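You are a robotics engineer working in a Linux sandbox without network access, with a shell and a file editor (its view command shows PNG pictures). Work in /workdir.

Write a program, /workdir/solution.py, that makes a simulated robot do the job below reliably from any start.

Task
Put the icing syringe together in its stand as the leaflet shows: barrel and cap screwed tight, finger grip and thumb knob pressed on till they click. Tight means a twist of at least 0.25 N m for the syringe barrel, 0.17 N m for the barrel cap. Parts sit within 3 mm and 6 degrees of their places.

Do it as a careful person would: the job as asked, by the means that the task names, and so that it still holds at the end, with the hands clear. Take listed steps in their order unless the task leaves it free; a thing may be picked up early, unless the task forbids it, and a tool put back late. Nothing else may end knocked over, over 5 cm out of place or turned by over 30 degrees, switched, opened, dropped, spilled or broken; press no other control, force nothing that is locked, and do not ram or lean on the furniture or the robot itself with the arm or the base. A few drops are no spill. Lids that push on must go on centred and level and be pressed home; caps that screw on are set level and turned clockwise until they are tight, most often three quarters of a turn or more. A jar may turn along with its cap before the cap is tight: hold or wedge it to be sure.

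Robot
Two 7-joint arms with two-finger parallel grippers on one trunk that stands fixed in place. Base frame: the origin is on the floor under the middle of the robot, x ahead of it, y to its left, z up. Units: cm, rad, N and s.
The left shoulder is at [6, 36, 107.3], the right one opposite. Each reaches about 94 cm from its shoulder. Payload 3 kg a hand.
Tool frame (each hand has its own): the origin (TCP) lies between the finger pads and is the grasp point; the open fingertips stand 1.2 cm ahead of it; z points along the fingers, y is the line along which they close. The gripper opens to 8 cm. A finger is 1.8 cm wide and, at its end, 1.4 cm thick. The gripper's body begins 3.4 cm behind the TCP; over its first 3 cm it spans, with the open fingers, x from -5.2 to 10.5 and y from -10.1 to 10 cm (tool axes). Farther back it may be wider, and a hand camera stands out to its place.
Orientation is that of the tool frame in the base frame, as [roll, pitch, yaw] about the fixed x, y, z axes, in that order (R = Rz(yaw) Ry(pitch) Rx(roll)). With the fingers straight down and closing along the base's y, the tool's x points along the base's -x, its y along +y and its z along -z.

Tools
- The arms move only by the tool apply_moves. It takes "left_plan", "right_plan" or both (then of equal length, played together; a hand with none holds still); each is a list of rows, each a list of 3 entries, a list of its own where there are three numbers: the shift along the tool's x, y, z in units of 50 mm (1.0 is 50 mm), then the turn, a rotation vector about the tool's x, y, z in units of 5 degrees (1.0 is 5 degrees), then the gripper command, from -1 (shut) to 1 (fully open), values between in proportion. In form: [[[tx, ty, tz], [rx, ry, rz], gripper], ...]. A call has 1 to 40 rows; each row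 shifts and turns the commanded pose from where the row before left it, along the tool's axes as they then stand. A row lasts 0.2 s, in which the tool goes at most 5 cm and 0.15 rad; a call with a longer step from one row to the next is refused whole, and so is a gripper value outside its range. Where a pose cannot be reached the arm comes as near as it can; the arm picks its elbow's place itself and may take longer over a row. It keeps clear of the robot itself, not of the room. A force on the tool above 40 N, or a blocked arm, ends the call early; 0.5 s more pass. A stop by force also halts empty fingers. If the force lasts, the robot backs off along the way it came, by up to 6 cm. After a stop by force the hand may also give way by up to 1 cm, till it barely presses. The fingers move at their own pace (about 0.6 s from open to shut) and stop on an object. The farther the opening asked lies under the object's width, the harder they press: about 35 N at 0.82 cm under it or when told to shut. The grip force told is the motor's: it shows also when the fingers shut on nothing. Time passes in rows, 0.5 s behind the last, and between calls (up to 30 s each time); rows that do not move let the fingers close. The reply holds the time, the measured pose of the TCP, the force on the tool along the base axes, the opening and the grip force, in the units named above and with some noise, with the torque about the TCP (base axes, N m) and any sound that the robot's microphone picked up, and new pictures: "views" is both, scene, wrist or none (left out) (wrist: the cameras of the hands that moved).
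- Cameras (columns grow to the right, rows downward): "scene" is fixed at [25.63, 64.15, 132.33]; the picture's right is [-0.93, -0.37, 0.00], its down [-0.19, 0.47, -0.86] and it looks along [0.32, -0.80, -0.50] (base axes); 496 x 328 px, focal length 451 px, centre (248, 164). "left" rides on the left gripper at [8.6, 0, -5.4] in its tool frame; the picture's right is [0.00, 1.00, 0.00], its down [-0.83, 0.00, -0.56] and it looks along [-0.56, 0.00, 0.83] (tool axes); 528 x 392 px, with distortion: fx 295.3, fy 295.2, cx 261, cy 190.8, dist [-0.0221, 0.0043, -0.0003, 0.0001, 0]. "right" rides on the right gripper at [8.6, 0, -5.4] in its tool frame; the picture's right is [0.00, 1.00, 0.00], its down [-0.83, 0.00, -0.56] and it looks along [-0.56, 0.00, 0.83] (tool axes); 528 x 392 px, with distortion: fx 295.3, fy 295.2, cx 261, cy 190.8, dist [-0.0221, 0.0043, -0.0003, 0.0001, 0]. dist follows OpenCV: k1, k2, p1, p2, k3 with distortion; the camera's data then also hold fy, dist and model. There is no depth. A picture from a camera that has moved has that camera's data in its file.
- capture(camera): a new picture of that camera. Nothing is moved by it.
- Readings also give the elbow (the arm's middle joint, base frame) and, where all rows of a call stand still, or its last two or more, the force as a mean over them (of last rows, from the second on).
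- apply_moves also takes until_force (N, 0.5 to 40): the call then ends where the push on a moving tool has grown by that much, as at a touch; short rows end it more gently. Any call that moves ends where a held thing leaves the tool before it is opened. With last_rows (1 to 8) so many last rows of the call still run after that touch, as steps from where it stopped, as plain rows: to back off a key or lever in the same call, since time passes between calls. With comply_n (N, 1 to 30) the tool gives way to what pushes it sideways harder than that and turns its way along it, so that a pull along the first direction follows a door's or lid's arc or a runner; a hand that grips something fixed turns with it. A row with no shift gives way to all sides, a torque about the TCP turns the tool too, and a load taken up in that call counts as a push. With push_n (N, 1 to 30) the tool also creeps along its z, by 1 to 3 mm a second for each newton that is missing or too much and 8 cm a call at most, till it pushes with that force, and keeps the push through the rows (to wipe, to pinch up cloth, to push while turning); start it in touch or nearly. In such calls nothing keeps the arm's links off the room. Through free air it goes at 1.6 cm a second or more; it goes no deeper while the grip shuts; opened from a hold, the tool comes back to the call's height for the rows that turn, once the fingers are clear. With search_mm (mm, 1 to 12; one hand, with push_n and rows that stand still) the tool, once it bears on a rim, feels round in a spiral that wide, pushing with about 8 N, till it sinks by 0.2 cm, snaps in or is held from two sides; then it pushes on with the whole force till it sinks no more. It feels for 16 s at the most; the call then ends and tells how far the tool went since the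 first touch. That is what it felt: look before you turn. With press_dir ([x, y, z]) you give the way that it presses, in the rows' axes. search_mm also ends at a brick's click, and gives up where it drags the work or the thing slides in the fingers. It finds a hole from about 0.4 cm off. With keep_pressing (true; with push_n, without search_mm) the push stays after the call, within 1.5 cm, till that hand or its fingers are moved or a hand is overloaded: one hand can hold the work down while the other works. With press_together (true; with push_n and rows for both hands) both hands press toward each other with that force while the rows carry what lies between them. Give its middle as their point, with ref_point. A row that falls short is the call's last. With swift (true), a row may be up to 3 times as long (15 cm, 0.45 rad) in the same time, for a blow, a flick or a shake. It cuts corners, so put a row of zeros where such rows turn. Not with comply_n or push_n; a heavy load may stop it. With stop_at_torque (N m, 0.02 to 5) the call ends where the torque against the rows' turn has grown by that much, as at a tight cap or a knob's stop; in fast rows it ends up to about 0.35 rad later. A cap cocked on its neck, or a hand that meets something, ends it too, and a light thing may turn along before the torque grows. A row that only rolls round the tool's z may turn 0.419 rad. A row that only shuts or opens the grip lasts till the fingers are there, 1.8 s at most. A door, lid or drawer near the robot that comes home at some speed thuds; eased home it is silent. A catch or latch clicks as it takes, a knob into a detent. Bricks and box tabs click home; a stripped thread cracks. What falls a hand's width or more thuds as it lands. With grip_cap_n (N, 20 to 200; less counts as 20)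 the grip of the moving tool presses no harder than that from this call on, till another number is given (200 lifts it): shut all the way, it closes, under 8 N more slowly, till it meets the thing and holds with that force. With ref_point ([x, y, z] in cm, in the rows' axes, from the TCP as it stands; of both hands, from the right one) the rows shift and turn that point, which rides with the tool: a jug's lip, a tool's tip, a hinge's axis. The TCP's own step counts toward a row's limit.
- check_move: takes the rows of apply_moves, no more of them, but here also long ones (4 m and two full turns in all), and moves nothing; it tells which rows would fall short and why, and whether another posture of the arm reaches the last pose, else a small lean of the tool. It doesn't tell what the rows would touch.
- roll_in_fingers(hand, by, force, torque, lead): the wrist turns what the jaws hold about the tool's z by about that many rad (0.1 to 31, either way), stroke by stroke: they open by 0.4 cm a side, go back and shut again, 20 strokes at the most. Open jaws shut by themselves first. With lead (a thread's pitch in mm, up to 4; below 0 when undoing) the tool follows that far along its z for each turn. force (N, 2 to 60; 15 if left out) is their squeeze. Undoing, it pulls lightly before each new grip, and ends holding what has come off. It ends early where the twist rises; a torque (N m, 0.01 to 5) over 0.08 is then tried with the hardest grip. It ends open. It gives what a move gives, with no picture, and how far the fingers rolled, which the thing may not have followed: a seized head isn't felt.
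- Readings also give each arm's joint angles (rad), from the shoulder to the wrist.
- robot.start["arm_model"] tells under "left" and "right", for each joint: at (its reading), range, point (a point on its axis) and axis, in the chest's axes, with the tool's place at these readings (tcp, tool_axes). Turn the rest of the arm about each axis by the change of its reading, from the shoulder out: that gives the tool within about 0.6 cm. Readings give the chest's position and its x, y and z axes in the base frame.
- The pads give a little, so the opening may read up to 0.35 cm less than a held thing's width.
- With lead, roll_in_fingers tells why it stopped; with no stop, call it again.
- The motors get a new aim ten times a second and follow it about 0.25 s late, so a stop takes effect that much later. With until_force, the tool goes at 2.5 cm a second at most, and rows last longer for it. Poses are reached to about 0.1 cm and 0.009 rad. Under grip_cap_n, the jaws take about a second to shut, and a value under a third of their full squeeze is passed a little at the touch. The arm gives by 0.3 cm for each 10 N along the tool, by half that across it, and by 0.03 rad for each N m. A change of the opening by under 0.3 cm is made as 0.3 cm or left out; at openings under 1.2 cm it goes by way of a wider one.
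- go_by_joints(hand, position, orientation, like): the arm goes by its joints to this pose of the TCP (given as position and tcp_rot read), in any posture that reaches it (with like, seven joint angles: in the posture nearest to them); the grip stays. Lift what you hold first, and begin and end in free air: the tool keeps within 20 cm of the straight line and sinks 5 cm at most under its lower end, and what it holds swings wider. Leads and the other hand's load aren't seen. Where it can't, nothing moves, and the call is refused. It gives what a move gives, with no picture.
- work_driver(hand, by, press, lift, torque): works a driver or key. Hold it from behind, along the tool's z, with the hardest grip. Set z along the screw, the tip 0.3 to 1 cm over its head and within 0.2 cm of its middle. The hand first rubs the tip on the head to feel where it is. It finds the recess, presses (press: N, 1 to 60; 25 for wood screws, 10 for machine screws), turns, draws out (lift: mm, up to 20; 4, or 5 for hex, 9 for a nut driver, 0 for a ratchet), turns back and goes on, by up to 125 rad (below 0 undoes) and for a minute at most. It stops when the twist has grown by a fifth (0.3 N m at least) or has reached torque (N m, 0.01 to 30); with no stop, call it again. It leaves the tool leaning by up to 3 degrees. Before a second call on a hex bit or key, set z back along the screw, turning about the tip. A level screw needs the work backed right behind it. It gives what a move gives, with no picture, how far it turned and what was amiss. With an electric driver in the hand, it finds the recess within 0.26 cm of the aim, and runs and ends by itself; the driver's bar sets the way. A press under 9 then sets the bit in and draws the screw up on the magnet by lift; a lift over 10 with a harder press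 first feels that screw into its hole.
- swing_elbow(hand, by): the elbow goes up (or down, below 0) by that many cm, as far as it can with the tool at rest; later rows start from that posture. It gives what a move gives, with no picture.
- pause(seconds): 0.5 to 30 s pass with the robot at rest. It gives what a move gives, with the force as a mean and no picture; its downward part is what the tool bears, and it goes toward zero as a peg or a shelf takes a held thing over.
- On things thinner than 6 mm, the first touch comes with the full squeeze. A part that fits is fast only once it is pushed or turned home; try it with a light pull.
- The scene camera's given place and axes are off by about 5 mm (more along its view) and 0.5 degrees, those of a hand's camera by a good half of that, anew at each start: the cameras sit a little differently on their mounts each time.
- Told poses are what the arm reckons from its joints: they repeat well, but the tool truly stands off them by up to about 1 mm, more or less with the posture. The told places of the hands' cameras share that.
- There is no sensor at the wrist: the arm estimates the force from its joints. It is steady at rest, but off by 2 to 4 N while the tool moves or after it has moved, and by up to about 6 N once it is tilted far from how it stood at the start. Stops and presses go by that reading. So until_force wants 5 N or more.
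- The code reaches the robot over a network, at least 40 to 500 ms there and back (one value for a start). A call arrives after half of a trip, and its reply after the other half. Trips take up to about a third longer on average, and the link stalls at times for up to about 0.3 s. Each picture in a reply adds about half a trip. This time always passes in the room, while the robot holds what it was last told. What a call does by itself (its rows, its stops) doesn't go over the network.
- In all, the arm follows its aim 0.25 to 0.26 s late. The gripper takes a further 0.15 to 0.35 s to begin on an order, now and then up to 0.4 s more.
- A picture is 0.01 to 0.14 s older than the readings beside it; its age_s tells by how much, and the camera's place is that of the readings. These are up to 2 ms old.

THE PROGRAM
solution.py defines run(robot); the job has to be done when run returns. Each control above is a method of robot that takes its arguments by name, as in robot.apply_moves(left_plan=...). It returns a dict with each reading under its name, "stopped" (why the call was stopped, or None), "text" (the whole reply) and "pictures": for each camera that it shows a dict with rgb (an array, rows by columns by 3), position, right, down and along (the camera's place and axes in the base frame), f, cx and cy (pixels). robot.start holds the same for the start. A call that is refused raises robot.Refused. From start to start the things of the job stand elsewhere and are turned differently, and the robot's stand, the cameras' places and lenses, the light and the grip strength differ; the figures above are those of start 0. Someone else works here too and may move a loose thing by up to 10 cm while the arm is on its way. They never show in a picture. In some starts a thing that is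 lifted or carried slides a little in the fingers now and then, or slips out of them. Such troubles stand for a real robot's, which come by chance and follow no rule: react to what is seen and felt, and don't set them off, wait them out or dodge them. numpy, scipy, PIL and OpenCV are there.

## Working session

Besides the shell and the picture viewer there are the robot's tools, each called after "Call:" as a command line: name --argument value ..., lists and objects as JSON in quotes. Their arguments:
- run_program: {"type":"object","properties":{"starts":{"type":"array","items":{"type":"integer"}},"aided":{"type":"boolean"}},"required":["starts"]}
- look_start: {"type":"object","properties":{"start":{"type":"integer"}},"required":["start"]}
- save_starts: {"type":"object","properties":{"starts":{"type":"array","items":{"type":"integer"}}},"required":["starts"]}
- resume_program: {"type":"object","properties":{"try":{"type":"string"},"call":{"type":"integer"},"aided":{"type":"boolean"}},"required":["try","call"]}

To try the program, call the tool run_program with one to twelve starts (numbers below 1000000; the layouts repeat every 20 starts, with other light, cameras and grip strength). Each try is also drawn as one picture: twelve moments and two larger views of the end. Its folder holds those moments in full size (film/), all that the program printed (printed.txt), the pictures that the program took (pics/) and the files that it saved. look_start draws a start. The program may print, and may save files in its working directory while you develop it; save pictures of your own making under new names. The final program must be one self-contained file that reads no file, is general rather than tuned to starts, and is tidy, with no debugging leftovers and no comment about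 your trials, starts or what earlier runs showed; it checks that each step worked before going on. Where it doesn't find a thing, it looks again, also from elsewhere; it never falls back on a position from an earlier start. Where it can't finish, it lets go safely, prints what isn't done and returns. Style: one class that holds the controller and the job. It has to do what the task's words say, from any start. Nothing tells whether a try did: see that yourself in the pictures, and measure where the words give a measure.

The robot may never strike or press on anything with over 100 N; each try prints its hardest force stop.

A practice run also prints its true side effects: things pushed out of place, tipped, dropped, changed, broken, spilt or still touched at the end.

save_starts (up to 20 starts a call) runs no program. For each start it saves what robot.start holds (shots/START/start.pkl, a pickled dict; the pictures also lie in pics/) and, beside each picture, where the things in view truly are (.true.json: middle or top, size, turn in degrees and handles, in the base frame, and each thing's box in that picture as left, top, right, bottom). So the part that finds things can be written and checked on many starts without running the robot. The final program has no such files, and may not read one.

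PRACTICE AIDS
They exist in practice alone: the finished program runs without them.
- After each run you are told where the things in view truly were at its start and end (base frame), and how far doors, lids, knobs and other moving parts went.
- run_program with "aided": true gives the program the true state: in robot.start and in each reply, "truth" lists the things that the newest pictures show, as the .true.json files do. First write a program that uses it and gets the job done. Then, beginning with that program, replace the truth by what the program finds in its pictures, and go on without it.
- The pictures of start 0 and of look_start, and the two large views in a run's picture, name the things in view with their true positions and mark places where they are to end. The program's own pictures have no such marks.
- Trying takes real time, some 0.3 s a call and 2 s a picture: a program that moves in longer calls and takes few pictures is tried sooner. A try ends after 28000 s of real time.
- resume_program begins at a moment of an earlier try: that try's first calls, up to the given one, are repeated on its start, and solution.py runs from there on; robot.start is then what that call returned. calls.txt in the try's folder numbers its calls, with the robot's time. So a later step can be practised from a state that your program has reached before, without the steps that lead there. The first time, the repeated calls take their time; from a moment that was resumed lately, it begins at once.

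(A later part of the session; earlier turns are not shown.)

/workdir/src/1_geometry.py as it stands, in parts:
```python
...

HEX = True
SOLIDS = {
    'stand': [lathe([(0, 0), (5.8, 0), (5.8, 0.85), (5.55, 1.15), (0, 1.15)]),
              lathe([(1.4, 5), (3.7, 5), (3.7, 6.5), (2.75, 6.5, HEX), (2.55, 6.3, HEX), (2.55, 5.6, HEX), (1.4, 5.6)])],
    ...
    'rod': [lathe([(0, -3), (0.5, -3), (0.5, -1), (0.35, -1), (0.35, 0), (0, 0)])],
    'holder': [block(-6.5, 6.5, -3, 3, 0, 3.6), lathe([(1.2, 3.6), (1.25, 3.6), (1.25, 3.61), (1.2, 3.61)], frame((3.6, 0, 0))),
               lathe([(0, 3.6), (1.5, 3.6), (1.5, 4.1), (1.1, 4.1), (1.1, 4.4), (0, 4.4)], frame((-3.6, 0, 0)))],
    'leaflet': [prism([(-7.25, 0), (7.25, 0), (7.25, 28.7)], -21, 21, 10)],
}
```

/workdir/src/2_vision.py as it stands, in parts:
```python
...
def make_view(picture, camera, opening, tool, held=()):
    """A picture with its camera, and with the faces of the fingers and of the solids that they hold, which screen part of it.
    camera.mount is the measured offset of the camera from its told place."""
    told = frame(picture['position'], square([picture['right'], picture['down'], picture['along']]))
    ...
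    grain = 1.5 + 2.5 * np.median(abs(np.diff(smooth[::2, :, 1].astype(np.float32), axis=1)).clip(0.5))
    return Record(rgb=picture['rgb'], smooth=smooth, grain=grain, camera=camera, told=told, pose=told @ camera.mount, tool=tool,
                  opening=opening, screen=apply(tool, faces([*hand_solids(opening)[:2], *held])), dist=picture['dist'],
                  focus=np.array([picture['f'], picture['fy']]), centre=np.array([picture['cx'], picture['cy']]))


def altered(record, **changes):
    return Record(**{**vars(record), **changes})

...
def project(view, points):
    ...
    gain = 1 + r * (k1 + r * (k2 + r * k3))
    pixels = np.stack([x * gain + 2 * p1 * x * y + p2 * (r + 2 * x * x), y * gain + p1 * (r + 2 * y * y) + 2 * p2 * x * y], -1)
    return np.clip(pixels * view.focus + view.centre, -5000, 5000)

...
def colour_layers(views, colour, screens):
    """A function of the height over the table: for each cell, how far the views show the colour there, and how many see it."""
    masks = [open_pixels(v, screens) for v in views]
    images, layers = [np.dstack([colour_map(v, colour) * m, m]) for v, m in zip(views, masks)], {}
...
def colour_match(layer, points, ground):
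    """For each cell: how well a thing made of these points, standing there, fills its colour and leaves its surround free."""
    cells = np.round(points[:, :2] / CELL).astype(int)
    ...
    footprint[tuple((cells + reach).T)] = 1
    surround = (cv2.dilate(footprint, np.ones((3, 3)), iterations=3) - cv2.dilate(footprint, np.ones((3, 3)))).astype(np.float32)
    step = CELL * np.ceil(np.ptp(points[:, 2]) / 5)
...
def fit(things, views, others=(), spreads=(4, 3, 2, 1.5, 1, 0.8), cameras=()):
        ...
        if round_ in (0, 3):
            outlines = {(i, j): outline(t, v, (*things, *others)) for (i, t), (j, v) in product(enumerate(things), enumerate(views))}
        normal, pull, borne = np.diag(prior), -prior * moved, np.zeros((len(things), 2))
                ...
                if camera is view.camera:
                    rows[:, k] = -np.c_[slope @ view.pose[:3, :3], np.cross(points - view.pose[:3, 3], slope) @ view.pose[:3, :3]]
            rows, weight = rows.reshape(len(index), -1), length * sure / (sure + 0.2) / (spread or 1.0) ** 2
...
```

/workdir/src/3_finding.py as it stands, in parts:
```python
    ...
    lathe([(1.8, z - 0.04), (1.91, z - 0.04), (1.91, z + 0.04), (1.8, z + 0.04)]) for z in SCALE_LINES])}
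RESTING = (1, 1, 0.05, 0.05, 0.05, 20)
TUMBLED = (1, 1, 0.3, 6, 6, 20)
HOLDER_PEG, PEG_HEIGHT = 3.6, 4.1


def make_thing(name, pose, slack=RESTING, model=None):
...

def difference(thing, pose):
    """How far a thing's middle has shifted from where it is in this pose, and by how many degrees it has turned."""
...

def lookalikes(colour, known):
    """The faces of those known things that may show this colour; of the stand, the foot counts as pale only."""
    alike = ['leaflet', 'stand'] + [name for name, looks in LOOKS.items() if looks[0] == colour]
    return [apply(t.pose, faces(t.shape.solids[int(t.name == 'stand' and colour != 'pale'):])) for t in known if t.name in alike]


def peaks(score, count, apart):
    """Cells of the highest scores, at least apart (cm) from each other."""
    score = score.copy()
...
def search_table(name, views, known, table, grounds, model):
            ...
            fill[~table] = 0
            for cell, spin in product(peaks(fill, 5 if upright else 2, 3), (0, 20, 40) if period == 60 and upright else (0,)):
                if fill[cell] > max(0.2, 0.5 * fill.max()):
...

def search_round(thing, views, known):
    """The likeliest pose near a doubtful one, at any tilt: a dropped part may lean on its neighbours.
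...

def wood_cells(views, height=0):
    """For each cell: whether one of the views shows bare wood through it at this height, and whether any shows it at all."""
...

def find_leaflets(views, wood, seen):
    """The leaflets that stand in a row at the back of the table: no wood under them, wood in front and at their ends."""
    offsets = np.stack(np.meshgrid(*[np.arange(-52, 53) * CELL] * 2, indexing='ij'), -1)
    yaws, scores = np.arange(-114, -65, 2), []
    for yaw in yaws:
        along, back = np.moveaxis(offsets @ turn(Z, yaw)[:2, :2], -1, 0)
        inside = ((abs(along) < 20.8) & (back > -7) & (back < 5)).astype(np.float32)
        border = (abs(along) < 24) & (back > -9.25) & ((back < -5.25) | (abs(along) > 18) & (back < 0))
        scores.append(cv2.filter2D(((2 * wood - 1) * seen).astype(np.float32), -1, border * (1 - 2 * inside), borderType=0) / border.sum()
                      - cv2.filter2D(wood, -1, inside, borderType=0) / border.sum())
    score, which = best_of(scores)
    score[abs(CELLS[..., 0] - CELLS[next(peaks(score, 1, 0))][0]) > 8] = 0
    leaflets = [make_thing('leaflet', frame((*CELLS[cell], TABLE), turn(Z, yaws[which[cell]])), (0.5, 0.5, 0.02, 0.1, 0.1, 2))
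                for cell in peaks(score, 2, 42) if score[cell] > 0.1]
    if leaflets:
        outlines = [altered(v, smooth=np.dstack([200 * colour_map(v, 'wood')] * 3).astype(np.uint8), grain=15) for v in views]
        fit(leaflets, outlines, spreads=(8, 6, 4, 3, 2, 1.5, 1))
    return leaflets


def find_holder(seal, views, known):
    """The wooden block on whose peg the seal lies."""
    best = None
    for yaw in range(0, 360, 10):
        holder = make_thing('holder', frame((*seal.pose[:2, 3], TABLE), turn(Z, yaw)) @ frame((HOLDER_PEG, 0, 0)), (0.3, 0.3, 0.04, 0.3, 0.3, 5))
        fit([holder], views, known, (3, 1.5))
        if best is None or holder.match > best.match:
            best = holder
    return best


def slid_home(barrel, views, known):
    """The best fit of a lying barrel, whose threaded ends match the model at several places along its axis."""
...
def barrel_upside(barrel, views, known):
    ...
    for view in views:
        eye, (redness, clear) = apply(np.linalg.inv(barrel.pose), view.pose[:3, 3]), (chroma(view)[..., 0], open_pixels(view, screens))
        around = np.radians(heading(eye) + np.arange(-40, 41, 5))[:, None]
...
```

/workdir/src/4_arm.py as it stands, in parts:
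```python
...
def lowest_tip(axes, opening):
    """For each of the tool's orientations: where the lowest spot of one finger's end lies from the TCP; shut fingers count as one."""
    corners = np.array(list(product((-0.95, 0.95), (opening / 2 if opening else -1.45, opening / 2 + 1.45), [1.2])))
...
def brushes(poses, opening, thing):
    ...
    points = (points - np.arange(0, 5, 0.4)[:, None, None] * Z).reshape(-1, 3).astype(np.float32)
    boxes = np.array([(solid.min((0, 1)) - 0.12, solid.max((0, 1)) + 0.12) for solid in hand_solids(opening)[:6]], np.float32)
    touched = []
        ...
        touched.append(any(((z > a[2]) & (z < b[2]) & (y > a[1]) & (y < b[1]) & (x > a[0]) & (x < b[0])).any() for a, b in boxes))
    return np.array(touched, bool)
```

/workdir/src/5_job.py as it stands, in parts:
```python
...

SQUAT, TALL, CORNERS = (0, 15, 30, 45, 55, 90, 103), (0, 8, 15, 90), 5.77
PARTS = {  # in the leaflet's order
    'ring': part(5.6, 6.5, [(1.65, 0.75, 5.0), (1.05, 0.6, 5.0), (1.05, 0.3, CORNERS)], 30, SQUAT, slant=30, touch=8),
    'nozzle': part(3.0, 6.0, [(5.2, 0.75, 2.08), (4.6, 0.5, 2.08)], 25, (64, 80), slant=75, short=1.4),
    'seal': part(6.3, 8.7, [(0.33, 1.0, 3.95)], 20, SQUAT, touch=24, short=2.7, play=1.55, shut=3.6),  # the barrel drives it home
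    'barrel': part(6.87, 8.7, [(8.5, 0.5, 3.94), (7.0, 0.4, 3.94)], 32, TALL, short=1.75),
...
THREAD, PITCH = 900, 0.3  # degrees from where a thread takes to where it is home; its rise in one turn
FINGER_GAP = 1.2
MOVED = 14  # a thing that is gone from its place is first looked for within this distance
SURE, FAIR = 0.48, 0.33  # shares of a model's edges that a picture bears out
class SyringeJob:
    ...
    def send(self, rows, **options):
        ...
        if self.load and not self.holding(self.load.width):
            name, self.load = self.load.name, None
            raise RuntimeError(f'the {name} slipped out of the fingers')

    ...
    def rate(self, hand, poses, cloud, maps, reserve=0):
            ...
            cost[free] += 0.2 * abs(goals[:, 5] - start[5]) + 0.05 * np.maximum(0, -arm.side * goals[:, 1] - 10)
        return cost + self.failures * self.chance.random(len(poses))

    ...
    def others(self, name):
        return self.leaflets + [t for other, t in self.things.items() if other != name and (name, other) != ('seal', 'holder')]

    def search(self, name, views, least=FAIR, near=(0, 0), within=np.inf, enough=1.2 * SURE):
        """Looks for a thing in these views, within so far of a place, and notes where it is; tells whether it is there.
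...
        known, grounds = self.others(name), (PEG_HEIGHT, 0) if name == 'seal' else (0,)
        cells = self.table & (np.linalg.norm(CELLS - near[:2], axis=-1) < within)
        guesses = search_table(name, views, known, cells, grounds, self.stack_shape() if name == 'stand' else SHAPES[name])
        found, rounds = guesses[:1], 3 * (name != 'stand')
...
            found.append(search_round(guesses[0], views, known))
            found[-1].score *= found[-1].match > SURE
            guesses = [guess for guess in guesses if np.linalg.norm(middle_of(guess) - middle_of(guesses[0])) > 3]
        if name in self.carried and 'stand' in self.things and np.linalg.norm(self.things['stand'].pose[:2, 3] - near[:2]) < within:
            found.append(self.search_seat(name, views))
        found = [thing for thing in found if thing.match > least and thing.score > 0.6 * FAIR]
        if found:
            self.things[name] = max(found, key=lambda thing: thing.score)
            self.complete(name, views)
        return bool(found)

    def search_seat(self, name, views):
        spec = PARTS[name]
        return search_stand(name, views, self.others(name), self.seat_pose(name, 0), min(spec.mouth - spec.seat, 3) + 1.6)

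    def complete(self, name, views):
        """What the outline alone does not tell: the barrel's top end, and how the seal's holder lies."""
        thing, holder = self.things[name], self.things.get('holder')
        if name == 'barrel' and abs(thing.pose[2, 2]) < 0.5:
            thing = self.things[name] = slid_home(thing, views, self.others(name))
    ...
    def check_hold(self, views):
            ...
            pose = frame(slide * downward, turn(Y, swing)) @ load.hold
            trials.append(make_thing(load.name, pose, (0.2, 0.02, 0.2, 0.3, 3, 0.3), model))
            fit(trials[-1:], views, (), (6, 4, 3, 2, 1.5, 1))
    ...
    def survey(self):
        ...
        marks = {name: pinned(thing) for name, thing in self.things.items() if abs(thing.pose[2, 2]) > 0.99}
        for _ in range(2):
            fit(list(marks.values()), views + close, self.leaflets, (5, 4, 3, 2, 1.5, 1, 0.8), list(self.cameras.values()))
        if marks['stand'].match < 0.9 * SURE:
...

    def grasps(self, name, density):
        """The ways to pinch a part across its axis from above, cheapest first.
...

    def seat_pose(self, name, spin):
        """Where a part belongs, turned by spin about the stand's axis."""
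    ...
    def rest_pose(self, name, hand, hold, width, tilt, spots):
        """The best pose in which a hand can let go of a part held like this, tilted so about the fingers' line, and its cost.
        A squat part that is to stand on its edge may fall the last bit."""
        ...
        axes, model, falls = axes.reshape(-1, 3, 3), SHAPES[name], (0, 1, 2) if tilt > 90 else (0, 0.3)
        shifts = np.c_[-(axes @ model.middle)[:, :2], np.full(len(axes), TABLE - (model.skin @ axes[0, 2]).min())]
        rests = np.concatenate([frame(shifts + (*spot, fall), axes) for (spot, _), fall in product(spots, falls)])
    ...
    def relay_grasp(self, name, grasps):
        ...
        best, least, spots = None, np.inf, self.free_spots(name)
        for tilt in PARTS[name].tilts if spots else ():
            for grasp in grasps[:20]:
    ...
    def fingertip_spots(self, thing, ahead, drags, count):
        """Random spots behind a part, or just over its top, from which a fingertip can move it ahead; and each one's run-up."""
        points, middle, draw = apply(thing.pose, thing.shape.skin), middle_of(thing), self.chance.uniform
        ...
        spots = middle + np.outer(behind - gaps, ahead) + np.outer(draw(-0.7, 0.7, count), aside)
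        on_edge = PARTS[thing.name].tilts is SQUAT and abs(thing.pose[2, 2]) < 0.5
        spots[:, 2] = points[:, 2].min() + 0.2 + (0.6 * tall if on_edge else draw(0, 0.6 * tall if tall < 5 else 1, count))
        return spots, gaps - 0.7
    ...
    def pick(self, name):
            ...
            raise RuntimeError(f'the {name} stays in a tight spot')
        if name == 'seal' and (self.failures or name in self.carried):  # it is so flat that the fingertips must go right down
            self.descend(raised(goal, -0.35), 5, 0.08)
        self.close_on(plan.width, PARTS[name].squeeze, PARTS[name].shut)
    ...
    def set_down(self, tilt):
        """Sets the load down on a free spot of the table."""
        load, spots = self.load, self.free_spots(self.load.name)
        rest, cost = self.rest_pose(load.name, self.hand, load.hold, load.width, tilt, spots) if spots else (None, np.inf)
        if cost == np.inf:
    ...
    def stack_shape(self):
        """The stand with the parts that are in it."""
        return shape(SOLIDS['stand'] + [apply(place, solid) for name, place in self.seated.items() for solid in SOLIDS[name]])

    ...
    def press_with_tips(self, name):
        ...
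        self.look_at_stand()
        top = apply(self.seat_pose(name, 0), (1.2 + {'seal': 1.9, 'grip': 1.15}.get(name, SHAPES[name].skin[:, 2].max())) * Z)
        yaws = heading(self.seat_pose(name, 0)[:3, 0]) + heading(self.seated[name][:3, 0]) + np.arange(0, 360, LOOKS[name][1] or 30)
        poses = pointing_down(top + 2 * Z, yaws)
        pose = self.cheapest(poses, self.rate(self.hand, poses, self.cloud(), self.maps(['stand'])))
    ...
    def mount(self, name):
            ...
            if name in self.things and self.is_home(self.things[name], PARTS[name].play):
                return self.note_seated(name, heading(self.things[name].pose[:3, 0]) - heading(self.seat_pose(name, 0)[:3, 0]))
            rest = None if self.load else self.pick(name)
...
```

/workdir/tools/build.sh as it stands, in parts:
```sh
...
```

```bash
cd /workdir && mkdir -p old/src_031 && cp src/* old/src_031/ && cat > tools/regress.py <<'E'
# prints numbers that a mere tidying must leave unchanged
import sys; sys.argv=sys.argv[:1]
exec(open('/workdir/tools/bench.py').read())
r=lambda v:np.round(v,3).tolist()
for s in (3,12):
    job=world(s,True)
    for n,t in job.things.items(): print(s,n,r(middle_of(t)),r(t.pose[:3,2]),r(t.match))
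    print([r(t.pose[:3,3]) for t in job.leaflets],job.backdrop.sum(),job.table.sum())
    for n in PARTS:
        g=job.plan_grasp(n); print(n,g.hand,r(g.cost),g.rest,r(g.hold[:3].ravel()))
    for n in ('nozzle','barrel','grip'):
        p=job.plan_shove(n); print(n,p.hand,r(p.cost),r(p.shift),r(p.approach[:3].ravel()))
main([2,16],['nozzle','cap'])
exec(open('/workdir/tools/replay.py').read())
V=load('028_start43'); t=make_thing('nozzle',frame((53,9,75)))
import re
L=open('/workdir/runs/028_start43/log.txt').read(); n=int(re.findall(r'picture (\d+)',L[:L.index('tilt 139.3')])[-1])
o=search_round(t,V[n-2:n+1],[]); print(r(middle_of(o)),r(angle(o.pose[:3,2],Z)),r(o.match),r(o.score))
E
time python tools/regress.py > /tmp/reg0.txt; tail -8 /tmp/reg0.txt | cut -c1-200; awk 'length>120{print FILENAME":"FNR}' src/*.py | wc -l
```

```text
grip right 1.49 None [-1.0, -0.0, -0.0, -0.0, 0.0, 1.0, 0.0, 0.0, -0.0, -0.0, -1.0, 1.7]
knob right 0.623 None [-0.919, -0.395, -0.0, -0.0, -0.395, 0.919, 0.0, 0.0, -0.0, -0.0, -1.0, 1.5]
nozzle right 0.988 [-1.098, 4.145, 0.0] [-0.296, -0.947, -0.123, -0.342, -0.948, 0.307, -0.082, -4.018, 0.116, 0.092, -0.989, 2.107]
barrel right 0.961 [-1.215, -5.274, 0.0] [-0.688, -0.726, 0.005, -0.277, 0.03, -0.036, -0.999, 0.016, 0.725, -0.687, 0.047, -2.887]
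grip right 1.712 [3.2, -4.438, 0.0] [-0.133, -0.983, 0.123, -3.047, -0.99, 0.126, -0.064, 3.378, 0.048, -0.131, -0.99, 2.61]
2 nozz113[S9 S13 R64 D] nozz64[R64 D] cap0[D] cap180[R90 R30 D] cap142[R90 R30 D]
16 nozz113[S12 R64 D] nozz64[D] cap0[D] cap180[R90 R30 D] cap142[R90 R45 D]
[53.488, 9.583, 76.776] 139.168 0.651 0.514
63
real	1m55.817s
user	2m10.542s
sys	0m0.507s
```

```bash
cd /workdir && for f in src/*.py; do awk -v f=$f 'length>120 && length<=125{print f":"NR": "$0}' $f; done | cut -c1-220
```

```text
src/1_geometry.py:71:     """The pose of a thing that looks the same after each period (0: after any turn), turned as near as can be to another."""
src/1_geometry.py:144:     finger = np.array([(0, 1.2), (0, -0.6), (1.0, -2.2), (1.0, -3.4), (2.7, -3.4), (2.7, -2.2), (1.45, 0.0), (1.45, 1.2)])
src/1_geometry.py:155:               lathe([(1.4, 5), (3.7, 5), (3.7, 6.5), (2.75, 6.5, HEX), (2.55, 6.3, HEX), (2.55, 5.6, HEX), (1.4, 5.6)])],
src/1_geometry.py:161:     'plunger': [lathe([(0, 0), (1.6, 0), (1.6, 1.7), (0.5, 1.7), (0.5, 12.45), (0.35, 12.45), (0.35, 13.45), (0, 13.45)])],
src/3_finding.py:121:         colour, scale = colour_map(view, LOOKS[thing.name][0]), view.focus[0] / np.linalg.norm(middle - view.pose[:3, 3])
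src/3_finding.py:139:     guesses = [make_thing(thing.name, pose @ frame(-model.middle), (1, 1, 1, 15, 15, 15), model) for pose in poses[:, 0]]
src/3_finding.py:146:     """For each cell: whether one of the views shows bare wood through it at this height, and whether any shows it at all."""
src/3_finding.py:159:     """The leaflets that stand in a row at the back of the table: no wood under them, wood in front and at their ends."""
src/4_arm.py:69:     rows = np.maximum(np.linalg.norm(change[:, :3], axis=1) / step, (np.hypot(*change.T[3:5]) + abs(change[:, 5])) / 0.135)
src/5_job.py:11:     return Record(seat=seat, mouth=mouth, holds=holds, squeeze=squeeze, tilts=tilts, slant=slant, touch=touch, short=short,
src/5_job.py:155:         for heights, span in product(np.maximum(np.clip(wide, TABLE + 2, TABLE + 31), bare), ((0, 99), (0, 42), (48, 99))):
src/5_job.py:250:         guesses = search_table(name, views, known, cells, grounds, self.stack_shape() if name == 'stand' else SHAPES[name])
src/5_job.py:266:         return search_stand(name, views, self.others(name), self.seat_pose(name, 0), min(spec.mouth - spec.seat, 3) + 1.6)
src/5_job.py:343:             squash = np.eye(3) - max(0, 1 - self.reading('opening') / 3.85) * np.outer(load.hold[1, :3], load.hold[1, :3])
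src/5_job.py:373:             fit(list(marks.values()), views + close, self.leaflets, (5, 4, 3, 2, 1.5, 1, 0.8), list(self.cameras.values()))
src/5_job.py:404:         grid = np.array(list(product(range(-165, 181, 15), spins, [0])) * max(1, density * (40 if period else 6)), float)
src/5_job.py:405:         slants, spins, backs = (grid + tight * self.chance.uniform(-1, 1, grid.shape) * (7.5, 0 if period else 7.5, 0.2)).T
src/5_job.py:408:             opening = width / np.cos(np.radians(skew)) + 1.9 * np.tan(np.radians(abs(skew))) + (0.9 if tight else FINGER_GAP)
src/5_job.py:433:         poses = np.array([raised(self.seat_pose(name, spin), max(1, spec.short)) for spin in spins]) @ np.linalg.inv(hold)
src/5_job.py:481:         """The best of these grasps that serves to set the part down again, at the first of its tilts that can be had."""
src/5_job.py:514:                 askew = (abs(axis[2]) < 0.5) * (1 + ahead @ axis if PARTS[name].tilts is SQUAT else 1 - abs(ahead @ axis))
src/5_job.py:528:         spots[:, 2] = points[:, 2].min() + 0.2 + (0.6 * tall if on_edge else draw(0, 0.6 * tall if tall < 5 else 1, count))
src/5_job.py:546:                 costs = [self.rate(hand, frame(share * ways[index]) @ poses[index], cloud, maps) for share in (0, 0.5, 1)]
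src/5_job.py:557:         """Brings the fingers down round a part, or behind one that has to be pushed first. Returns the plan and its goal."""
src/5_job.py:614:         rest, cost = self.rest_pose(load.name, self.hand, load.hold, load.width, tilt, spots) if spots else (None, np.inf)
src/5_job.py:815:             firm.append(self.twist(lambda: self.rows(spun(self.tool(), middle, np.array([-3, -6, -9]))), width, 11) > 0.24)
src/5_job.py:835:         """Looks whether the newest part is home. If it is not, it counts as loose again, and its true place is noted."""
```

```bash
cd /workdir && cat > /tmp/t1.py <<'E'
exec(open('/workdir/tools/ed.py').read())
# ---- geometry
sub(G,'''    """The pose of a thing that looks the same after each period (0: after any turn), turned as near as can be to another."""''',
'''    """The pose of a thing that looks the same after each period (0: after any turn), turned nearest to another."""''')
sub(G,'''    finger = np.array([(0, 1.2), (0, -0.6), (1.0, -2.2), (1.0, -3.4), (2.7, -3.4), (2.7, -2.2), (1.45, 0.0), (1.45, 1.2)])''',
'''    finger = np.array([(0, 1.2), (0, -0.6), (1, -2.2), (1, -3.4), (2.7, -3.4), (2.7, -2.2), (1.45, 0), (1.45, 1.2)])''')
sub(G,'''(2.55, 6.3, HEX), (2.55, 5.6, HEX), (1.4, 5.6)])],''','''(2.55, 6.3, HEX), (2.55, 5.6, HEX),
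                     (1.4, 5.6)])],''')
sub(G,'''(0.5, 12.45), (0.35, 12.45), (0.35, 13.45), (0, 13.45)])],''','''(0.5, 12.45), (0.35, 12.45), (0.35, 13.45),
                       (0, 13.45)])],''')
sub(G,'''0, 3.6), lathe([(1.2, 3.6), (1.25, 3.6), (1.25, 3.61), (1.2, 3.61)], frame((3.6, 0, 0))),
               lathe([(0, 3.6), (1.5, 3.6), (1.5, 4.1), (1.1, 4.1), (1.1, 4.4), (0, 4.4)], frame((-3.6, 0, 0)))],''',
'''0, 3.6),
               lathe([(1.2, 3.6), (1.25, 3.6), (1.25, 3.61), (1.2, 3.61)], frame(HOLDER_PEG * X)),
               lathe([(0, 3.6), (1.5, 3.6), (1.5, 4.1), (1.1, 4.1), (1.1, 4.4), (0, 4.4)], frame(-HOLDER_PEG * X))],''')
sub(G,"HEX = True\n","HEX = True\nHOLDER_PEG, PEG_HEIGHT = 3.6, 4.1  # how far the seal's peg is from the holder's middle; how high the seal lies on it\n")
sub(F,"HOLDER_PEG, PEG_HEIGHT = 3.6, 4.1\n","")
# ---- vision
sub(V,'''    """A picture with its camera, and with the faces of the fingers and of the solids that they hold, which screen part of it.
    camera.mount is the measured offset of the camera from its told place."""''','''    """A picture with its camera, and with the faces of the fingers and of the held solids, which screen part of it.
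    camera.mount is the measured offset of the camera from its told place."""''')
between(V,"    return Record(rgb=picture['rgb']","def altered",'''    return Record(rgb=picture['rgb'], smooth=smooth, grain=grain, camera=camera, told=told, pose=told @ camera.mount,
                  tool=tool, opening=opening, screen=apply(tool, faces([*hand_solids(opening)[:2], *held])),
                  focus=np.array([picture['f'], picture['fy']]), centre=np.array([picture['cx'], picture['cy']]),
                  dist=picture['dist'])


''')
sub(V,'''    pixels = np.stack([x * gain + 2 * p1 * x * y + p2 * (r + 2 * x * x), y * gain + p1 * (r + 2 * y * y) + 2 * p2 * x * y], -1)''',
'''    pixels = np.stack([x * gain + 2 * p1 * x * y + p2 * (r + 2 * x * x),
                       y * gain + 2 * p2 * x * y + p1 * (r + 2 * y * y)], -1)''')
sub(V,'''    """A function of the height over the table: for each cell, how far the views show the colour there, and how many see it."""''',
'''    """A function of the height over the table: for each cell, how far the views show the colour there, and how many
    of them see it."""''')
sub(V,'''    """For each cell: how well a thing made of these points, standing there, fills its colour and leaves its surround free."""''',
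'''    """For each cell: how well a thing made of these points, standing there, fills a patch of its colour."""''')
sub(V,'''    surround = (cv2.dilate(footprint, np.ones((3, 3)), iterations=3) - cv2.dilate(footprint, np.ones((3, 3)))).astype(np.float32)''',
'''    surround = np.float32(cv2.dilate(footprint, np.ones((7, 7))) - cv2.dilate(footprint, np.ones((3, 3))))''')
sub(V,'''            outlines = {(i, j): outline(t, v, (*things, *others)) for (i, t), (j, v) in product(enumerate(things), enumerate(views))}''',
'''            outlines = {(i, j): outline(thing, view, (*things, *others))
                        for i, thing in enumerate(things) for j, view in enumerate(views)}''')
sub(V,'''                    rows[:, k] = -np.c_[slope @ view.pose[:3, :3], np.cross(points - view.pose[:3, 3], slope) @ view.pose[:3, :3]]''',
'''                    eye, axes = view.pose[:3, 3], view.pose[:3, :3]
                    rows[:, k] = -np.c_[slope @ axes, np.cross(points - eye, slope) @ axes]''')
# ---- finding
between(F,"def lookalikes(","def peaks(",'''def lookalikes(colour, known):
    """The faces of those known things that may show this colour; of the stand, the foot counts as pale only."""
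    alike = ['leaflet', 'stand'] + [name for name, looks in LOOKS.items() if looks[0] == colour]
    first_solid = {'stand': 0 if colour == 'pale' else 1}
    return [apply(t.pose, faces(t.shape.solids[first_solid.get(t.name, 0):])) for t in known if t.name in alike]


''')
sub(F,'''            for cell, spin in product(peaks(fill, 5 if upright else 2, 3), (0, 20, 40) if period == 60 and upright else (0,)):''',
'''            spins = (0, 20, 40) if period == 60 and upright else (0,)
            for cell, spin in product(peaks(fill, 5 if upright else 2, 3), spins):''')
between(F,"def search_round(","def wood_cells(",'''def colour_patches(thing, views, known, chance):
    """For the views that show a thing best: the map of its colour, some pixels of that colour round it, and px per cm."""
    middle, colour, patches = middle_of(thing), LOOKS[thing.name][0], []
    points, screens = apply(thing.pose, thing.shape.skin[::20]), lookalikes(colour, known)
    for view in sorted(views, key=lambda view: -in_sight(points, view, known).mean())[:4]:
        image, scale = colour_map(view, colour), view.focus[0] / np.linalg.norm(middle - view.pose[:3, 3])
        pixels = np.argwhere(image * open_pixels(view, screens) > 0.5)[:, ::-1]
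        pixels = pixels[np.linalg.norm(pixels - project(view, middle), axis=1) < (thing.shape.radius + 1.2) * scale]
        if len(pixels) > 20:
            patches.append(Record(view=view, image=image, pixels=np.float32(chance.permutation(pixels)[:30]), scale=scale))
    return patches


def coverage(clouds, patches):
    """For each cloud of points: how far it keeps within the patches of colour, and fills them."""
    cover = np.zeros(len(clouds))
    for patch in patches:
        pixels = np.float32(project(patch.view, clouds))
        gaps = np.sqrt([((pixels - pixel) ** 2).sum(-1).min(1) for pixel in patch.pixels]) / patch.scale
        cover += sample(patch.image, pixels).mean(1) * ramp(-gaps, -0.7, -0.3).mean(0) / len(patches)
    return cover


def search_round(thing, views, known):
    """The likeliest pose near a doubtful one, at any tilt: a dropped part may lean on its neighbours.
    Random poses are varied till they cover the thing's colour in the pictures, and the best are fitted to the edges."""
    model, chance = thing.shape, np.random.default_rng(0)
    points = np.float32(chance.permutation(model.skin)[:120] - model.middle)
    patches = colour_patches(thing, views, known, chance)
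    middles, axes = np.tile(middle_of(thing) + 0.5 * Z, (1200, 1)), Rotation.random(1200, chance).as_matrix()
    for copies, shift, swing, kept in ((1, 0.8, 0, 60), (20, 0.4, 0.25, 40), (20, 0.25, 0.15, 30), (20, 0.15, 0.08, 24)):
        middles, axes = middles.repeat(copies, 0), axes.repeat(copies, 0)
        middles, axes = chance.normal(middles, shift), exp(chance.normal(0, swing, middles.shape)) @ axes
        middles[:, 2] = np.maximum(middles[:, 2], TABLE - (axes[:, 2] @ points.T).min(1))
        cover = coverage(points @ axes.swapaxes(1, 2) + middles[:, None], patches)
        best = np.arange(0, len(cover), copies) + cover.reshape(-1, copies).argmax(1)
        best = best[np.argsort(-cover[best])[:kept]]
        middles, axes, cover = middles[best], axes[best], cover[best]
    guesses = [make_thing(thing.name, pose, ADRIFT, model) for pose in frame(middles, axes) @ frame(-model.middle)]
    for guess, share in zip(guesses, cover):
        guess.weight = 0.85 * np.sqrt(share)
    return ranked(guesses, views, known, 0.5)[0]


''')
sub(F,"TUMBLED = (1, 1, 0.3, 6, 6, 20)\n","TUMBLED = (1, 1, 0.3, 6, 6, 20)\nADRIFT = (1, 1, 1, 15, 15, 15)\nGRIPPED = (0.2, 0.02, 0.2, 0.3, 3, 0.3)\n")
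sub(F,"RESTING = (1, 1,","# How far a thing may be off from where it is thought to be: three shifts and three turns.\nRESTING = (1, 1,")
sub(F,'''    """For each cell: whether one of the views shows bare wood through it at this height, and whether any shows it at all."""''',
'''    """For each cell: whether a view shows bare wood through it at this height, and whether any shows it at all."""''')
between(F,"def find_leaflets(","def slid_home(",'''def find_leaflets(views, wood, seen):
    """The leaflets that stand in a row at the back of the table: no wood under them, wood before and beside them."""
    offsets = np.stack(np.meshgrid(*[np.arange(-52, 53) * CELL] * 2, indexing='ij'), -1)
    yaws, evidence, scores = np.arange(-114, -65, 2), np.float32((2 * wood - 1) * seen), []
    for yaw in yaws:
        along, back = np.moveaxis(offsets @ turn(Z, yaw)[:2, :2], -1, 0)
        inside = np.float32((abs(along) < 20.8) & (back > -7) & (back < 5))
        border = (abs(along) < 24) & (back > -9.25) & ((back < -5.25) | (abs(along) > 18) & (back < 0))
        contrast = cv2.filter2D(evidence, -1, border * (1 - 2 * inside), borderType=cv2.BORDER_CONSTANT)
        scores.append((contrast - cv2.filter2D(wood, -1, inside, borderType=cv2.BORDER_CONSTANT)) / border.sum())
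    score, which = best_of(scores)
    score[abs(CELLS[..., 0] - CELLS[next(peaks(score, 1, 0))][0]) > 8] = 0
    poses = [frame((*CELLS[cell], TABLE), turn(Z, yaws[which[cell]])) for cell in peaks(score, 2, 42) if score[cell] > 0.1]
    leaflets = [make_thing('leaflet', pose, (0.5, 0.5, 0.02, 0.1, 0.1, 2)) for pose in poses]
    if leaflets:
        outlines = [altered(v, smooth=np.uint8(np.dstack([200 * colour_map(v, 'wood')] * 3)), grain=15) for v in views]
        fit(leaflets, outlines, spreads=(8, 6, 4, 3, 2, 1.5, 1))
    return leaflets


def find_holder(seal, views, known):
    """The wooden block on whose peg the seal lies."""
    poses = frame((*seal.pose[:2, 3], TABLE), turn(Z, range(0, 360, 10))) @ frame(HOLDER_PEG * X)
    trials = [make_thing('holder', pose, (0.3, 0.3, 0.04, 0.3, 0.3, 5)) for pose in poses]
    for trial in trials:
        fit([trial], views, known, (3, 1.5))
    return max(trials, key=lambda trial: trial.match)


''')
between(F,"        eye, (redness, clear) =","            vote +=",'''        facing = heading(apply(np.linalg.inv(barrel.pose), view.pose[:3, 3]))
        wall = 1.9 * (turn(Z, facing + np.arange(-40, 41, 5)) @ X)[:, None] + np.outer(heights, Z)
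        pixels = project(view, apply(barrel.pose, wall))
        if sample(open_pixels(view, screens), pixels).mean() > 0.95:
            profile = sample(chroma(view)[..., 0], pixels).mean(0)
''')
# ---- arm
sub(A,'''    rows = np.maximum(np.linalg.norm(change[:, :3], axis=1) / step, (np.hypot(*change.T[3:5]) + abs(change[:, 5])) / 0.135)
    at = np.r_[0, np.cumsum(rows + 1e-9)]''','''    shifts, turns = np.linalg.norm(change[:, :3], axis=1), np.linalg.norm(change[:, 3:5], axis=1) + abs(change[:, 5])
    at = np.r_[0, np.cumsum(np.maximum(shifts / step, turns / 0.135) + 1e-9)]''')
sub(A,'''    """For each of the tool's orientations: where the lowest spot of one finger's end lies from the TCP; shut fingers count as one."""''',
'''    """For each of the tool's orientations: where the lowest spot of the lower finger's end lies from the TCP.
    Shut fingers count as one."""''')
between(A,"    boxes = np.array([(solid.min","    return np.array(touched, bool)",'''    boxes = np.float32([(solid.min((0, 1)) - 0.12, solid.max((0, 1)) + 0.12) for solid in hand_solids(opening)[:6]])
    touched = []
    for pose in np.float32(poses):
        local = np.ascontiguousarray(((points - pose[:3, 3]) @ pose[:3, :3]).T)
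        touched.append(any(((local > low) & (local < high)).all(0).any() for low, high in boxes[..., None]))
''')
E
cat tools/ed.py; python /tmp/t1.py && awk 'length>120{print FILENAME":"FNR": "$0}' src/[1-4]*.py
```

```text
G,V,F,A,J,W=['/workdir/'+x for x in('src/1_geometry.py','src/2_vision.py','src/3_finding.py','src/4_arm.py','src/5_job.py','dev/wrap.py')]
def sub(f,a,b,n=1):
    s=open(f).read(); assert s.count(a)>=1,(f,a); assert n==0 or s.count(a)==1,('many',f,a); open(f,'w').write(s.replace(a,b))
def between(f,a,b,new):
    s=open(f).read(); i=s.index(a); j=s.index(b,i+1); open(f,'w').write(s[:i]+new+s[j:])
src/3_finding.py:119:     """For the views that show a thing best: the map of its colour, some pixels of that colour round it, and px per cm."""
src/3_finding.py:127:             patches.append(Record(view=view, image=image, pixels=np.float32(chance.permutation(pixels)[:30]), scale=scale))
src/3_finding.py:148:     for copies, shift, swing, kept in ((1, 0.8, 0, 60), (20, 0.4, 0.25, 40), (20, 0.25, 0.15, 30), (20, 0.15, 0.08, 24)):
src/3_finding.py:187:     poses = [frame((*CELLS[cell], TABLE), turn(Z, yaws[which[cell]])) for cell in peaks(score, 2, 42) if score[cell] > 0.1]
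```

```bash
cd /workdir && cat > /tmp/t2.py <<'E'
exec(open('/workdir/tools/ed.py').read())
sub(F,'''    """For the views that show a thing best: the map of its colour, some pixels of that colour round it, and px per cm."""''',
'''    """For the views that show a thing best: the map of its colour, some such pixels round it, and the px per cm."""''')
sub(F,'''            patches.append(Record(view=view, image=image, pixels=np.float32(chance.permutation(pixels)[:30]), scale=scale))''',
'''            pixels = np.float32(chance.permutation(pixels)[:30])
            patches.append(Record(view=view, image=image, pixels=pixels, scale=scale))''')
sub(F,'''    for copies, shift, swing, kept in ((1, 0.8, 0, 60), (20, 0.4, 0.25, 40), (20, 0.25, 0.15, 30), (20, 0.15, 0.08, 24)):''',
'''    rounds = (1, 0.8, 0, 60), (20, 0.4, 0.25, 40), (20, 0.25, 0.15, 30), (20, 0.15, 0.08, 24)
    for copies, shift, swing, kept in rounds:''')
sub(F,'''    poses = [frame((*CELLS[cell], TABLE), turn(Z, yaws[which[cell]])) for cell in peaks(score, 2, 42) if score[cell] > 0.1]
    leaflets = [make_thing('leaflet', pose, (0.5, 0.5, 0.02, 0.1, 0.1, 2)) for pose in poses]''',
'''    slack = (0.5, 0.5, 0.02, 0.1, 0.1, 2)
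    leaflets = [make_thing('leaflet', frame((*CELLS[cell], TABLE), turn(Z, yaws[which[cell]])), slack)
                for cell in peaks(score, 2, 42) if score[cell] > 0.1]''')
# ---- job
sub(J,'''    return Record(seat=seat, mouth=mouth, holds=holds, squeeze=squeeze, tilts=tilts, slant=slant, touch=touch, short=short,
                  play=play, shut=shut)''','''    return Record(seat=seat, mouth=mouth, holds=holds, squeeze=squeeze, tilts=tilts, slant=slant, touch=touch,
                  short=short, play=play, shut=shut)''')
sub(J,"SQUAT, TALL, CORNERS = (0, 15, 30, 45, 55, 90, 103), (0, 8, 15, 90), 5.77\nPARTS = {  # in the leaflet's order",
"SQUAT, TALL = (0, 15, 30, 45, 55, 90, 103), (0, 8, 15, 90)\nCORNERS = 5.77  # the ring's width across its corners\nPARTS = {  # in the leaflet's order; the seal may stay high, for the barrel drives it home")
sub(J,"shut=3.6),  # the barrel drives it home","shut=3.6),")
sub(J,'''        for heights, span in product(np.maximum(np.clip(wide, TABLE + 2, TABLE + 31), bare), ((0, 99), (0, 42), (48, 99))):''',
'''        maps = np.maximum(np.clip(wide, TABLE + 2, TABLE + 31), bare)
        for heights, span in product(maps, ((0, 99), (0, 42), (48, 99))):''')
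sub(J,'''        return self.leaflets + [t for other, t in self.things.items() if other != name and (name, other) != ('seal', 'holder')]''',
'''        """What may screen a thing from the cameras."""
        skipped = ('seal', 'holder') if name == 'seal' else (name,)
        return self.leaflets + [thing for thing in self.things.values() if thing.name not in skipped]''')
between(J,"    def search(self, name","    def complete(self",'''    def search(self, name, views, least=FAIR, near=(0, 0), within=np.inf, enough=1.2 * SURE):
        """Looks for a thing in these views, within so far of a place, and notes its pose; tells whether it is there.
        Where no resting pose fits well enough, the likeliest spots are tried at any tilt."""
        known, grounds = self.others(name), (PEG_HEIGHT, 0) if name == 'seal' else (0,)
        model = self.stack_shape() if name == 'stand' else SHAPES[name]
        cells = self.table & (np.linalg.norm(CELLS - near[:2], axis=-1) < within)
        guesses = search_table(name, views, known, cells, grounds, model)
        found, rounds = guesses[:1], 0 if name == 'stand' else 3
        while guesses and len(found) <= rounds and max(t.match * min(1, t.shown + 0.2) for t in found) < enough:
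            found.append(search_round(guesses[0], views, known))
            found[-1].score *= found[-1].match > SURE
            guesses = [guess for guess in guesses if np.linalg.norm(middle_of(guess) - middle_of(guesses[0])) > 3]
        stand = self.things.get('stand')
        if name in self.carried and stand and np.linalg.norm(stand.pose[:2, 3] - near[:2]) < within:
            found.append(self.search_seat(name, views))
        found = [thing for thing in found if thing.match > least and thing.score > 0.6 * FAIR]
        if found:
            self.things[name] = max(found, key=lambda thing: thing.score)
            self.complete(name, views)
        return bool(found)

    def search_seat(self, name, views):
        reach = min(PARTS[name].mouth - PARTS[name].seat, 3) + 1.6
        return search_stand(name, views, self.others(name), self.seat_pose(name, 0), reach)

''')
sub(J,'''            squash = np.eye(3) - max(0, 1 - self.reading('opening') / 3.85) * np.outer(load.hold[1, :3], load.hold[1, :3])
            model = shape([solid @ squash for solid in model.solids])''','''            across, squash = load.hold[1, :3], max(0, 1 - self.reading('opening') / 3.85)
            model = shape([solid @ (np.eye(3) - squash * np.outer(across, across)) for solid in model.solids])''')
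sub(J,"(0.2, 0.02, 0.2, 0.3, 3, 0.3), model))","GRIPPED, model))")
sub(J,'''        for _ in range(2):
            fit(list(marks.values()), views + close, self.leaflets, (5, 4, 3, 2, 1.5, 1, 0.8), list(self.cameras.values()))''',
'''        cameras = list(self.cameras.values())
        for _ in range(2):
            fit(list(marks.values()), views + close, self.leaflets, (5, 4, 3, 2, 1.5, 1, 0.8), cameras)''')
between(J,"    def grasps(self, name, density):","    def seat_pose(self",'''    def grasp_grid(self, name, density):
        """Slants off a part's axis, spins about it, and offsets along the fingers; at a density above 0, scattered."""
        period = LOOKS[name][1]
        spins = np.arange(0, 360, period) if period else heading(self.things[name].pose[2]) + np.arange(0, 360, 15)
        grid = np.array(list(product(range(-165, 181, 15), spins, [0])) * max(1, density * (40 if period else 6)))
        return (grid + (density > 0) * self.chance.uniform(-1, 1, grid.shape) * (7.5, 0 if period else 7.5, 0.2)).T

    def grasps(self, name, density):
        """The ways to pinch a part across its axis from above, cheapest first.
        For a tight spot (density above 0) more of them are tried, with the fingers less open, and also askew: the part
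        then turns into line as they close."""
        thing, maps, found = self.things[name], self.maps([name]), []
        slants, spins, backs = self.grasp_grid(name, density)
        skews, gap = ((0, 10, -10, 20, -20), 0.9) if density else ((0,), FINGER_GAP)
        for (kind, (height, behind, width)), skew in product(enumerate(PARTS[name].holds), skews):
            opening = width / np.cos(np.radians(skew)) + 1.9 * np.tan(np.radians(abs(skew))) + gap
            flats, cloud = 30 if name == 'ring' and width < CORNERS else 0, hand_cloud(opening)
            axes = turn(Z, spins + flats) @ turn(Y, slants) @ DOWN
            grasps = frame(height * Z, axes) @ frame(np.outer(behind + backs, -Z))
            poses = spun(thing.pose @ grasps, apply(thing.pose, height * Z), skew)
            index = np.flatnonzero((poses[:, 2, 2] < -0.3) & (abs(poses[:, 2, 1]) < 0.55))
            index = index[clearance(poses[index], cloud, maps[:1]) > 0][:150 * max(1, density)]
            index = index[~brushes(poses[index], opening, thing)]
            for hand in SIDE:
                costs = self.rate(hand, poses[index], cloud, maps) + 0.3 * (hand != self.hand)
                costs += 6 * abs(poses[index, 2, 1]) + 2 * (1 + poses[index, 2, 2]) + abs(skew) / 20
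                found += [Record(hand=hand, approach=np.linalg.inv(thing.pose) @ poses[i], opening=opening, cost=cost,
                                 hold=np.linalg.inv(grasps[i]), kind=kind, slant=abs(slants[i]), width=width,
                                 rest=None, shift=None) for i, cost in zip(index, costs) if cost < np.inf]
        return sorted(found, key=lambda grasp: grasp.cost)

''')
sub(J,'''        poses = np.array([raised(self.seat_pose(name, spin), max(1, spec.short)) for spin in spins]) @ np.linalg.inv(hold)''',
'''        poses = raised(self.seat_pose(name, spins), max(1, spec.short)) @ np.linalg.inv(hold)''')
between(J,'''        """The best pose in which a hand can let go''',"        shifts = np.c_[",'''        """The best pose in which a hand can let go of a part held like this, and its cost. The part is tilted so about
        the fingers' line; it may fall the last bit, and farther where it is to stand on its edge."""
        if not spots:
            return None, np.inf
        leans = turn(Y, [tilt, -tilt] if tilt else [0]) @ turn(Z, 90 - heading(hold[1]))
        axes = (turn(Z, np.arange(0, 360, 20))[:, None] @ leans).reshape(-1, 3, 3)
        model, falls = SHAPES[name], (0, 1, 2) if tilt > 90 else (0, 0.3)
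''')
sub(J,'''        """The best of these grasps that serves to set the part down again, at the first of its tilts that can be had."""''',
'''        """The best of these grasps that serves to set the part down, at the first of its tilts that can be had."""''')
sub(J,"for tilt in PARTS[name].tilts if spots else ():","for tilt in PARTS[name].tilts:")
sub(J,'''        load, spots = self.load, self.free_spots(self.load.name)
        rest, cost = self.rest_pose(load.name, self.hand, load.hold, load.width, tilt, spots) if spots else (None, np.inf)''',
'''        load = self.load
        rest, cost = self.rest_pose(load.name, self.hand, load.hold, load.width, tilt, self.free_spots(load.name))''')
sub(J,'''                askew = (abs(axis[2]) < 0.5) * (1 + ahead @ axis if PARTS[name].tilts is SQUAT else 1 - abs(ahead @ axis))
                lanes.append((length * ahead, 8 * crowded + 20 * blocked + 2 * askew + 0.1 * length))''',
'''                askew = 1 + ahead @ axis if PARTS[name].tilts is SQUAT else 1 - abs(ahead @ axis)
                lanes.append((length * ahead, 8 * crowded + 20 * blocked + 2 * askew * lies(thing) + 0.1 * length))''')
sub(F,"def difference(thing, pose):",'''def lies(thing):
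    return abs(thing.pose[2, 2]) < 0.5


def difference(thing, pose):''')
sub(J,"if name == 'barrel' and abs(thing.pose[2, 2]) < 0.5:","if name == 'barrel' and lies(thing):")
sub(J,'''        """Random spots behind a part, or just over its top, from which a fingertip can move it ahead; and each one's run-up."""''',
'''        """Random spots behind a part, or just over its top, from which a fingertip can move it; and their run-ups."""''')
sub(J,'''        on_edge = PARTS[thing.name].tilts is SQUAT and abs(thing.pose[2, 2]) < 0.5
        spots[:, 2] = points[:, 2].min() + 0.2 + (0.6 * tall if on_edge else draw(0, 0.6 * tall if tall < 5 else 1, count))''',
'''        tips_over = PARTS[thing.name].tilts is SQUAT and lies(thing)
        heights = 0.6 * tall if tips_over else draw(0, 0.6 * tall if tall < 5 else 1, count)
        spots[:, 2] = points[:, 2].min() + 0.2 + heights''')
sub(J,'''                costs = [self.rate(hand, frame(share * ways[index]) @ poses[index], cloud, maps) for share in (0, 0.5, 1)]
                cost = np.mean(costs, 0) + extra + 2 * np.linalg.norm(leans[index], axis=1)''',
'''                cost = extra + 2 * np.linalg.norm(leans[index], axis=1)
                for share in (0, 0.5, 1):
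                    cost += self.rate(hand, frame(share * ways[index]) @ poses[index], cloud, maps) / 3''')
sub(J,'''        """Brings the fingers down round a part, or behind one that has to be pushed first. Returns the plan and its goal."""''',
'''        """Brings the fingers round a part, or up to one that has to be pushed first. Returns the plan and its goal."""''')
sub(J,'''        if name == 'seal' and (self.failures or name in self.carried):  # it is so flat that the fingertips must go right down
''','''        if name == 'seal' and (self.failures or name in self.carried):  # the fingertips must go right down beside it
''')
sub(J,'''        return shape(SOLIDS['stand'] + [apply(place, solid) for name, place in self.seated.items() for solid in SOLIDS[name]])''',
'''        parts = [apply(place, solid) for name, place in self.seated.items() for solid in SOLIDS[name]]
        return shape(SOLIDS['stand'] + parts)''')
sub(J,'''        top = apply(self.seat_pose(name, 0), (1.2 + {'seal': 1.9, 'grip': 1.15}.get(name, SHAPES[name].skin[:, 2].max())) * Z)
        yaws = heading(self.seat_pose(name, 0)[:3, 0]) + heading(self.seated[name][:3, 0]) + np.arange(0, 360, LOOKS[name][1] or 30)
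        poses = pointing_down(top + 2 * Z, yaws)''','''        seat = self.seat_pose(name, heading(self.seated[name][:3, 0]))
        top = {'seal': 1.9, 'grip': 1.15}.get(name, SHAPES[name].skin[:, 2].max())
        yaws = heading(seat[:3, 0]) + np.arange(0, 360, LOOKS[name][1] or 30)
        poses = pointing_down(apply(seat, (top + 3.2) * Z), yaws)''')
sub(J,'''                return self.note_seated(name, heading(self.things[name].pose[:3, 0]) - heading(self.seat_pose(name, 0)[:3, 0]))''',
'''                return self.note_seated(name, heading(self.things[name].pose[:3, 0] @ self.seat_pose(name, 0)[:3, :3]))''')
sub(J,'''            firm.append(self.twist(lambda: self.rows(spun(self.tool(), middle, np.array([-3, -6, -9]))), width, 11) > 0.24)''',
'''            twist = self.twist(lambda: self.rows(spun(self.tool(), middle, [-3, -6, -9])), width, 11)
            firm.append(twist > 0.24)''')
sub(J,'''        """Looks whether the newest part is home. If it is not, it counts as loose again, and its true place is noted."""''',
'''        """Looks whether the newest part is home. If it is not even in, it counts as loose again, where it is seen."""''')
sub(J,"return cost + self.failures * self.chance.random(len(poses))","return cost + min(self.failures, 4) * self.chance.random(len(poses))")
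sub(J,"for self.failures in range(8):","for self.failures in range(TRIES):")
sub(J,"FINGER_GAP = 1.2\n","FINGER_GAP = 1.2  # how much wider than a part the fingers open\nTRIES = 12\n")
E
python /tmp/t2.py && awk 'length>120{print FILENAME":"FNR": "$0}' src/*.py; python tools/regress.py > /tmp/reg1.txt; diff /tmp/reg0.txt /tmp/reg1.txt | cut -c1-220
```

```text
(no output)
```

```bash
cd /workdir && wc -l /tmp/reg1.txt && cat > dev/drop.py <<'E'

# ---- practice only: lets parts go on purpose in one of their first moves
import os as _os,re as _re
_seed=int(_re.search(r'start(\d+)',_os.getcwd())[1]); _rng=np.random.default_rng(_seed)
_todo={n:int(_rng.choice(4,p=(.35,.3,.2,.15))) for n in PARTS if _rng.random()<0.7}; _move=SyringeJob.move
def _m(job,poses):
    n=job.load and job.load.name
    if n not in _todo or n in job.seated: return _move(job,poses)
    if _todo[n]: _todo[n]-=1; return _move(job,poses)
    del _todo[n]; k=int(_rng.integers(0,max(1,min(len(poses),20)-1))); rows=job.rows(poses[:k+3]); rows+=job.rolls(0,2)
    for r in rows[k:]: r[2]=(job.load.width+.7)/4-1
    _p('DROP',n,k,len(poses),_r(job.tool()[:3,3]),_r(poses[k,:3,3])); job.send(rows); raise RuntimeError('dropped')
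SyringeJob.move=_m
E
sh tools/build.sh dev dev/drop.py
```

```text
47 /tmp/reg1.txt
1799 solution.py
```

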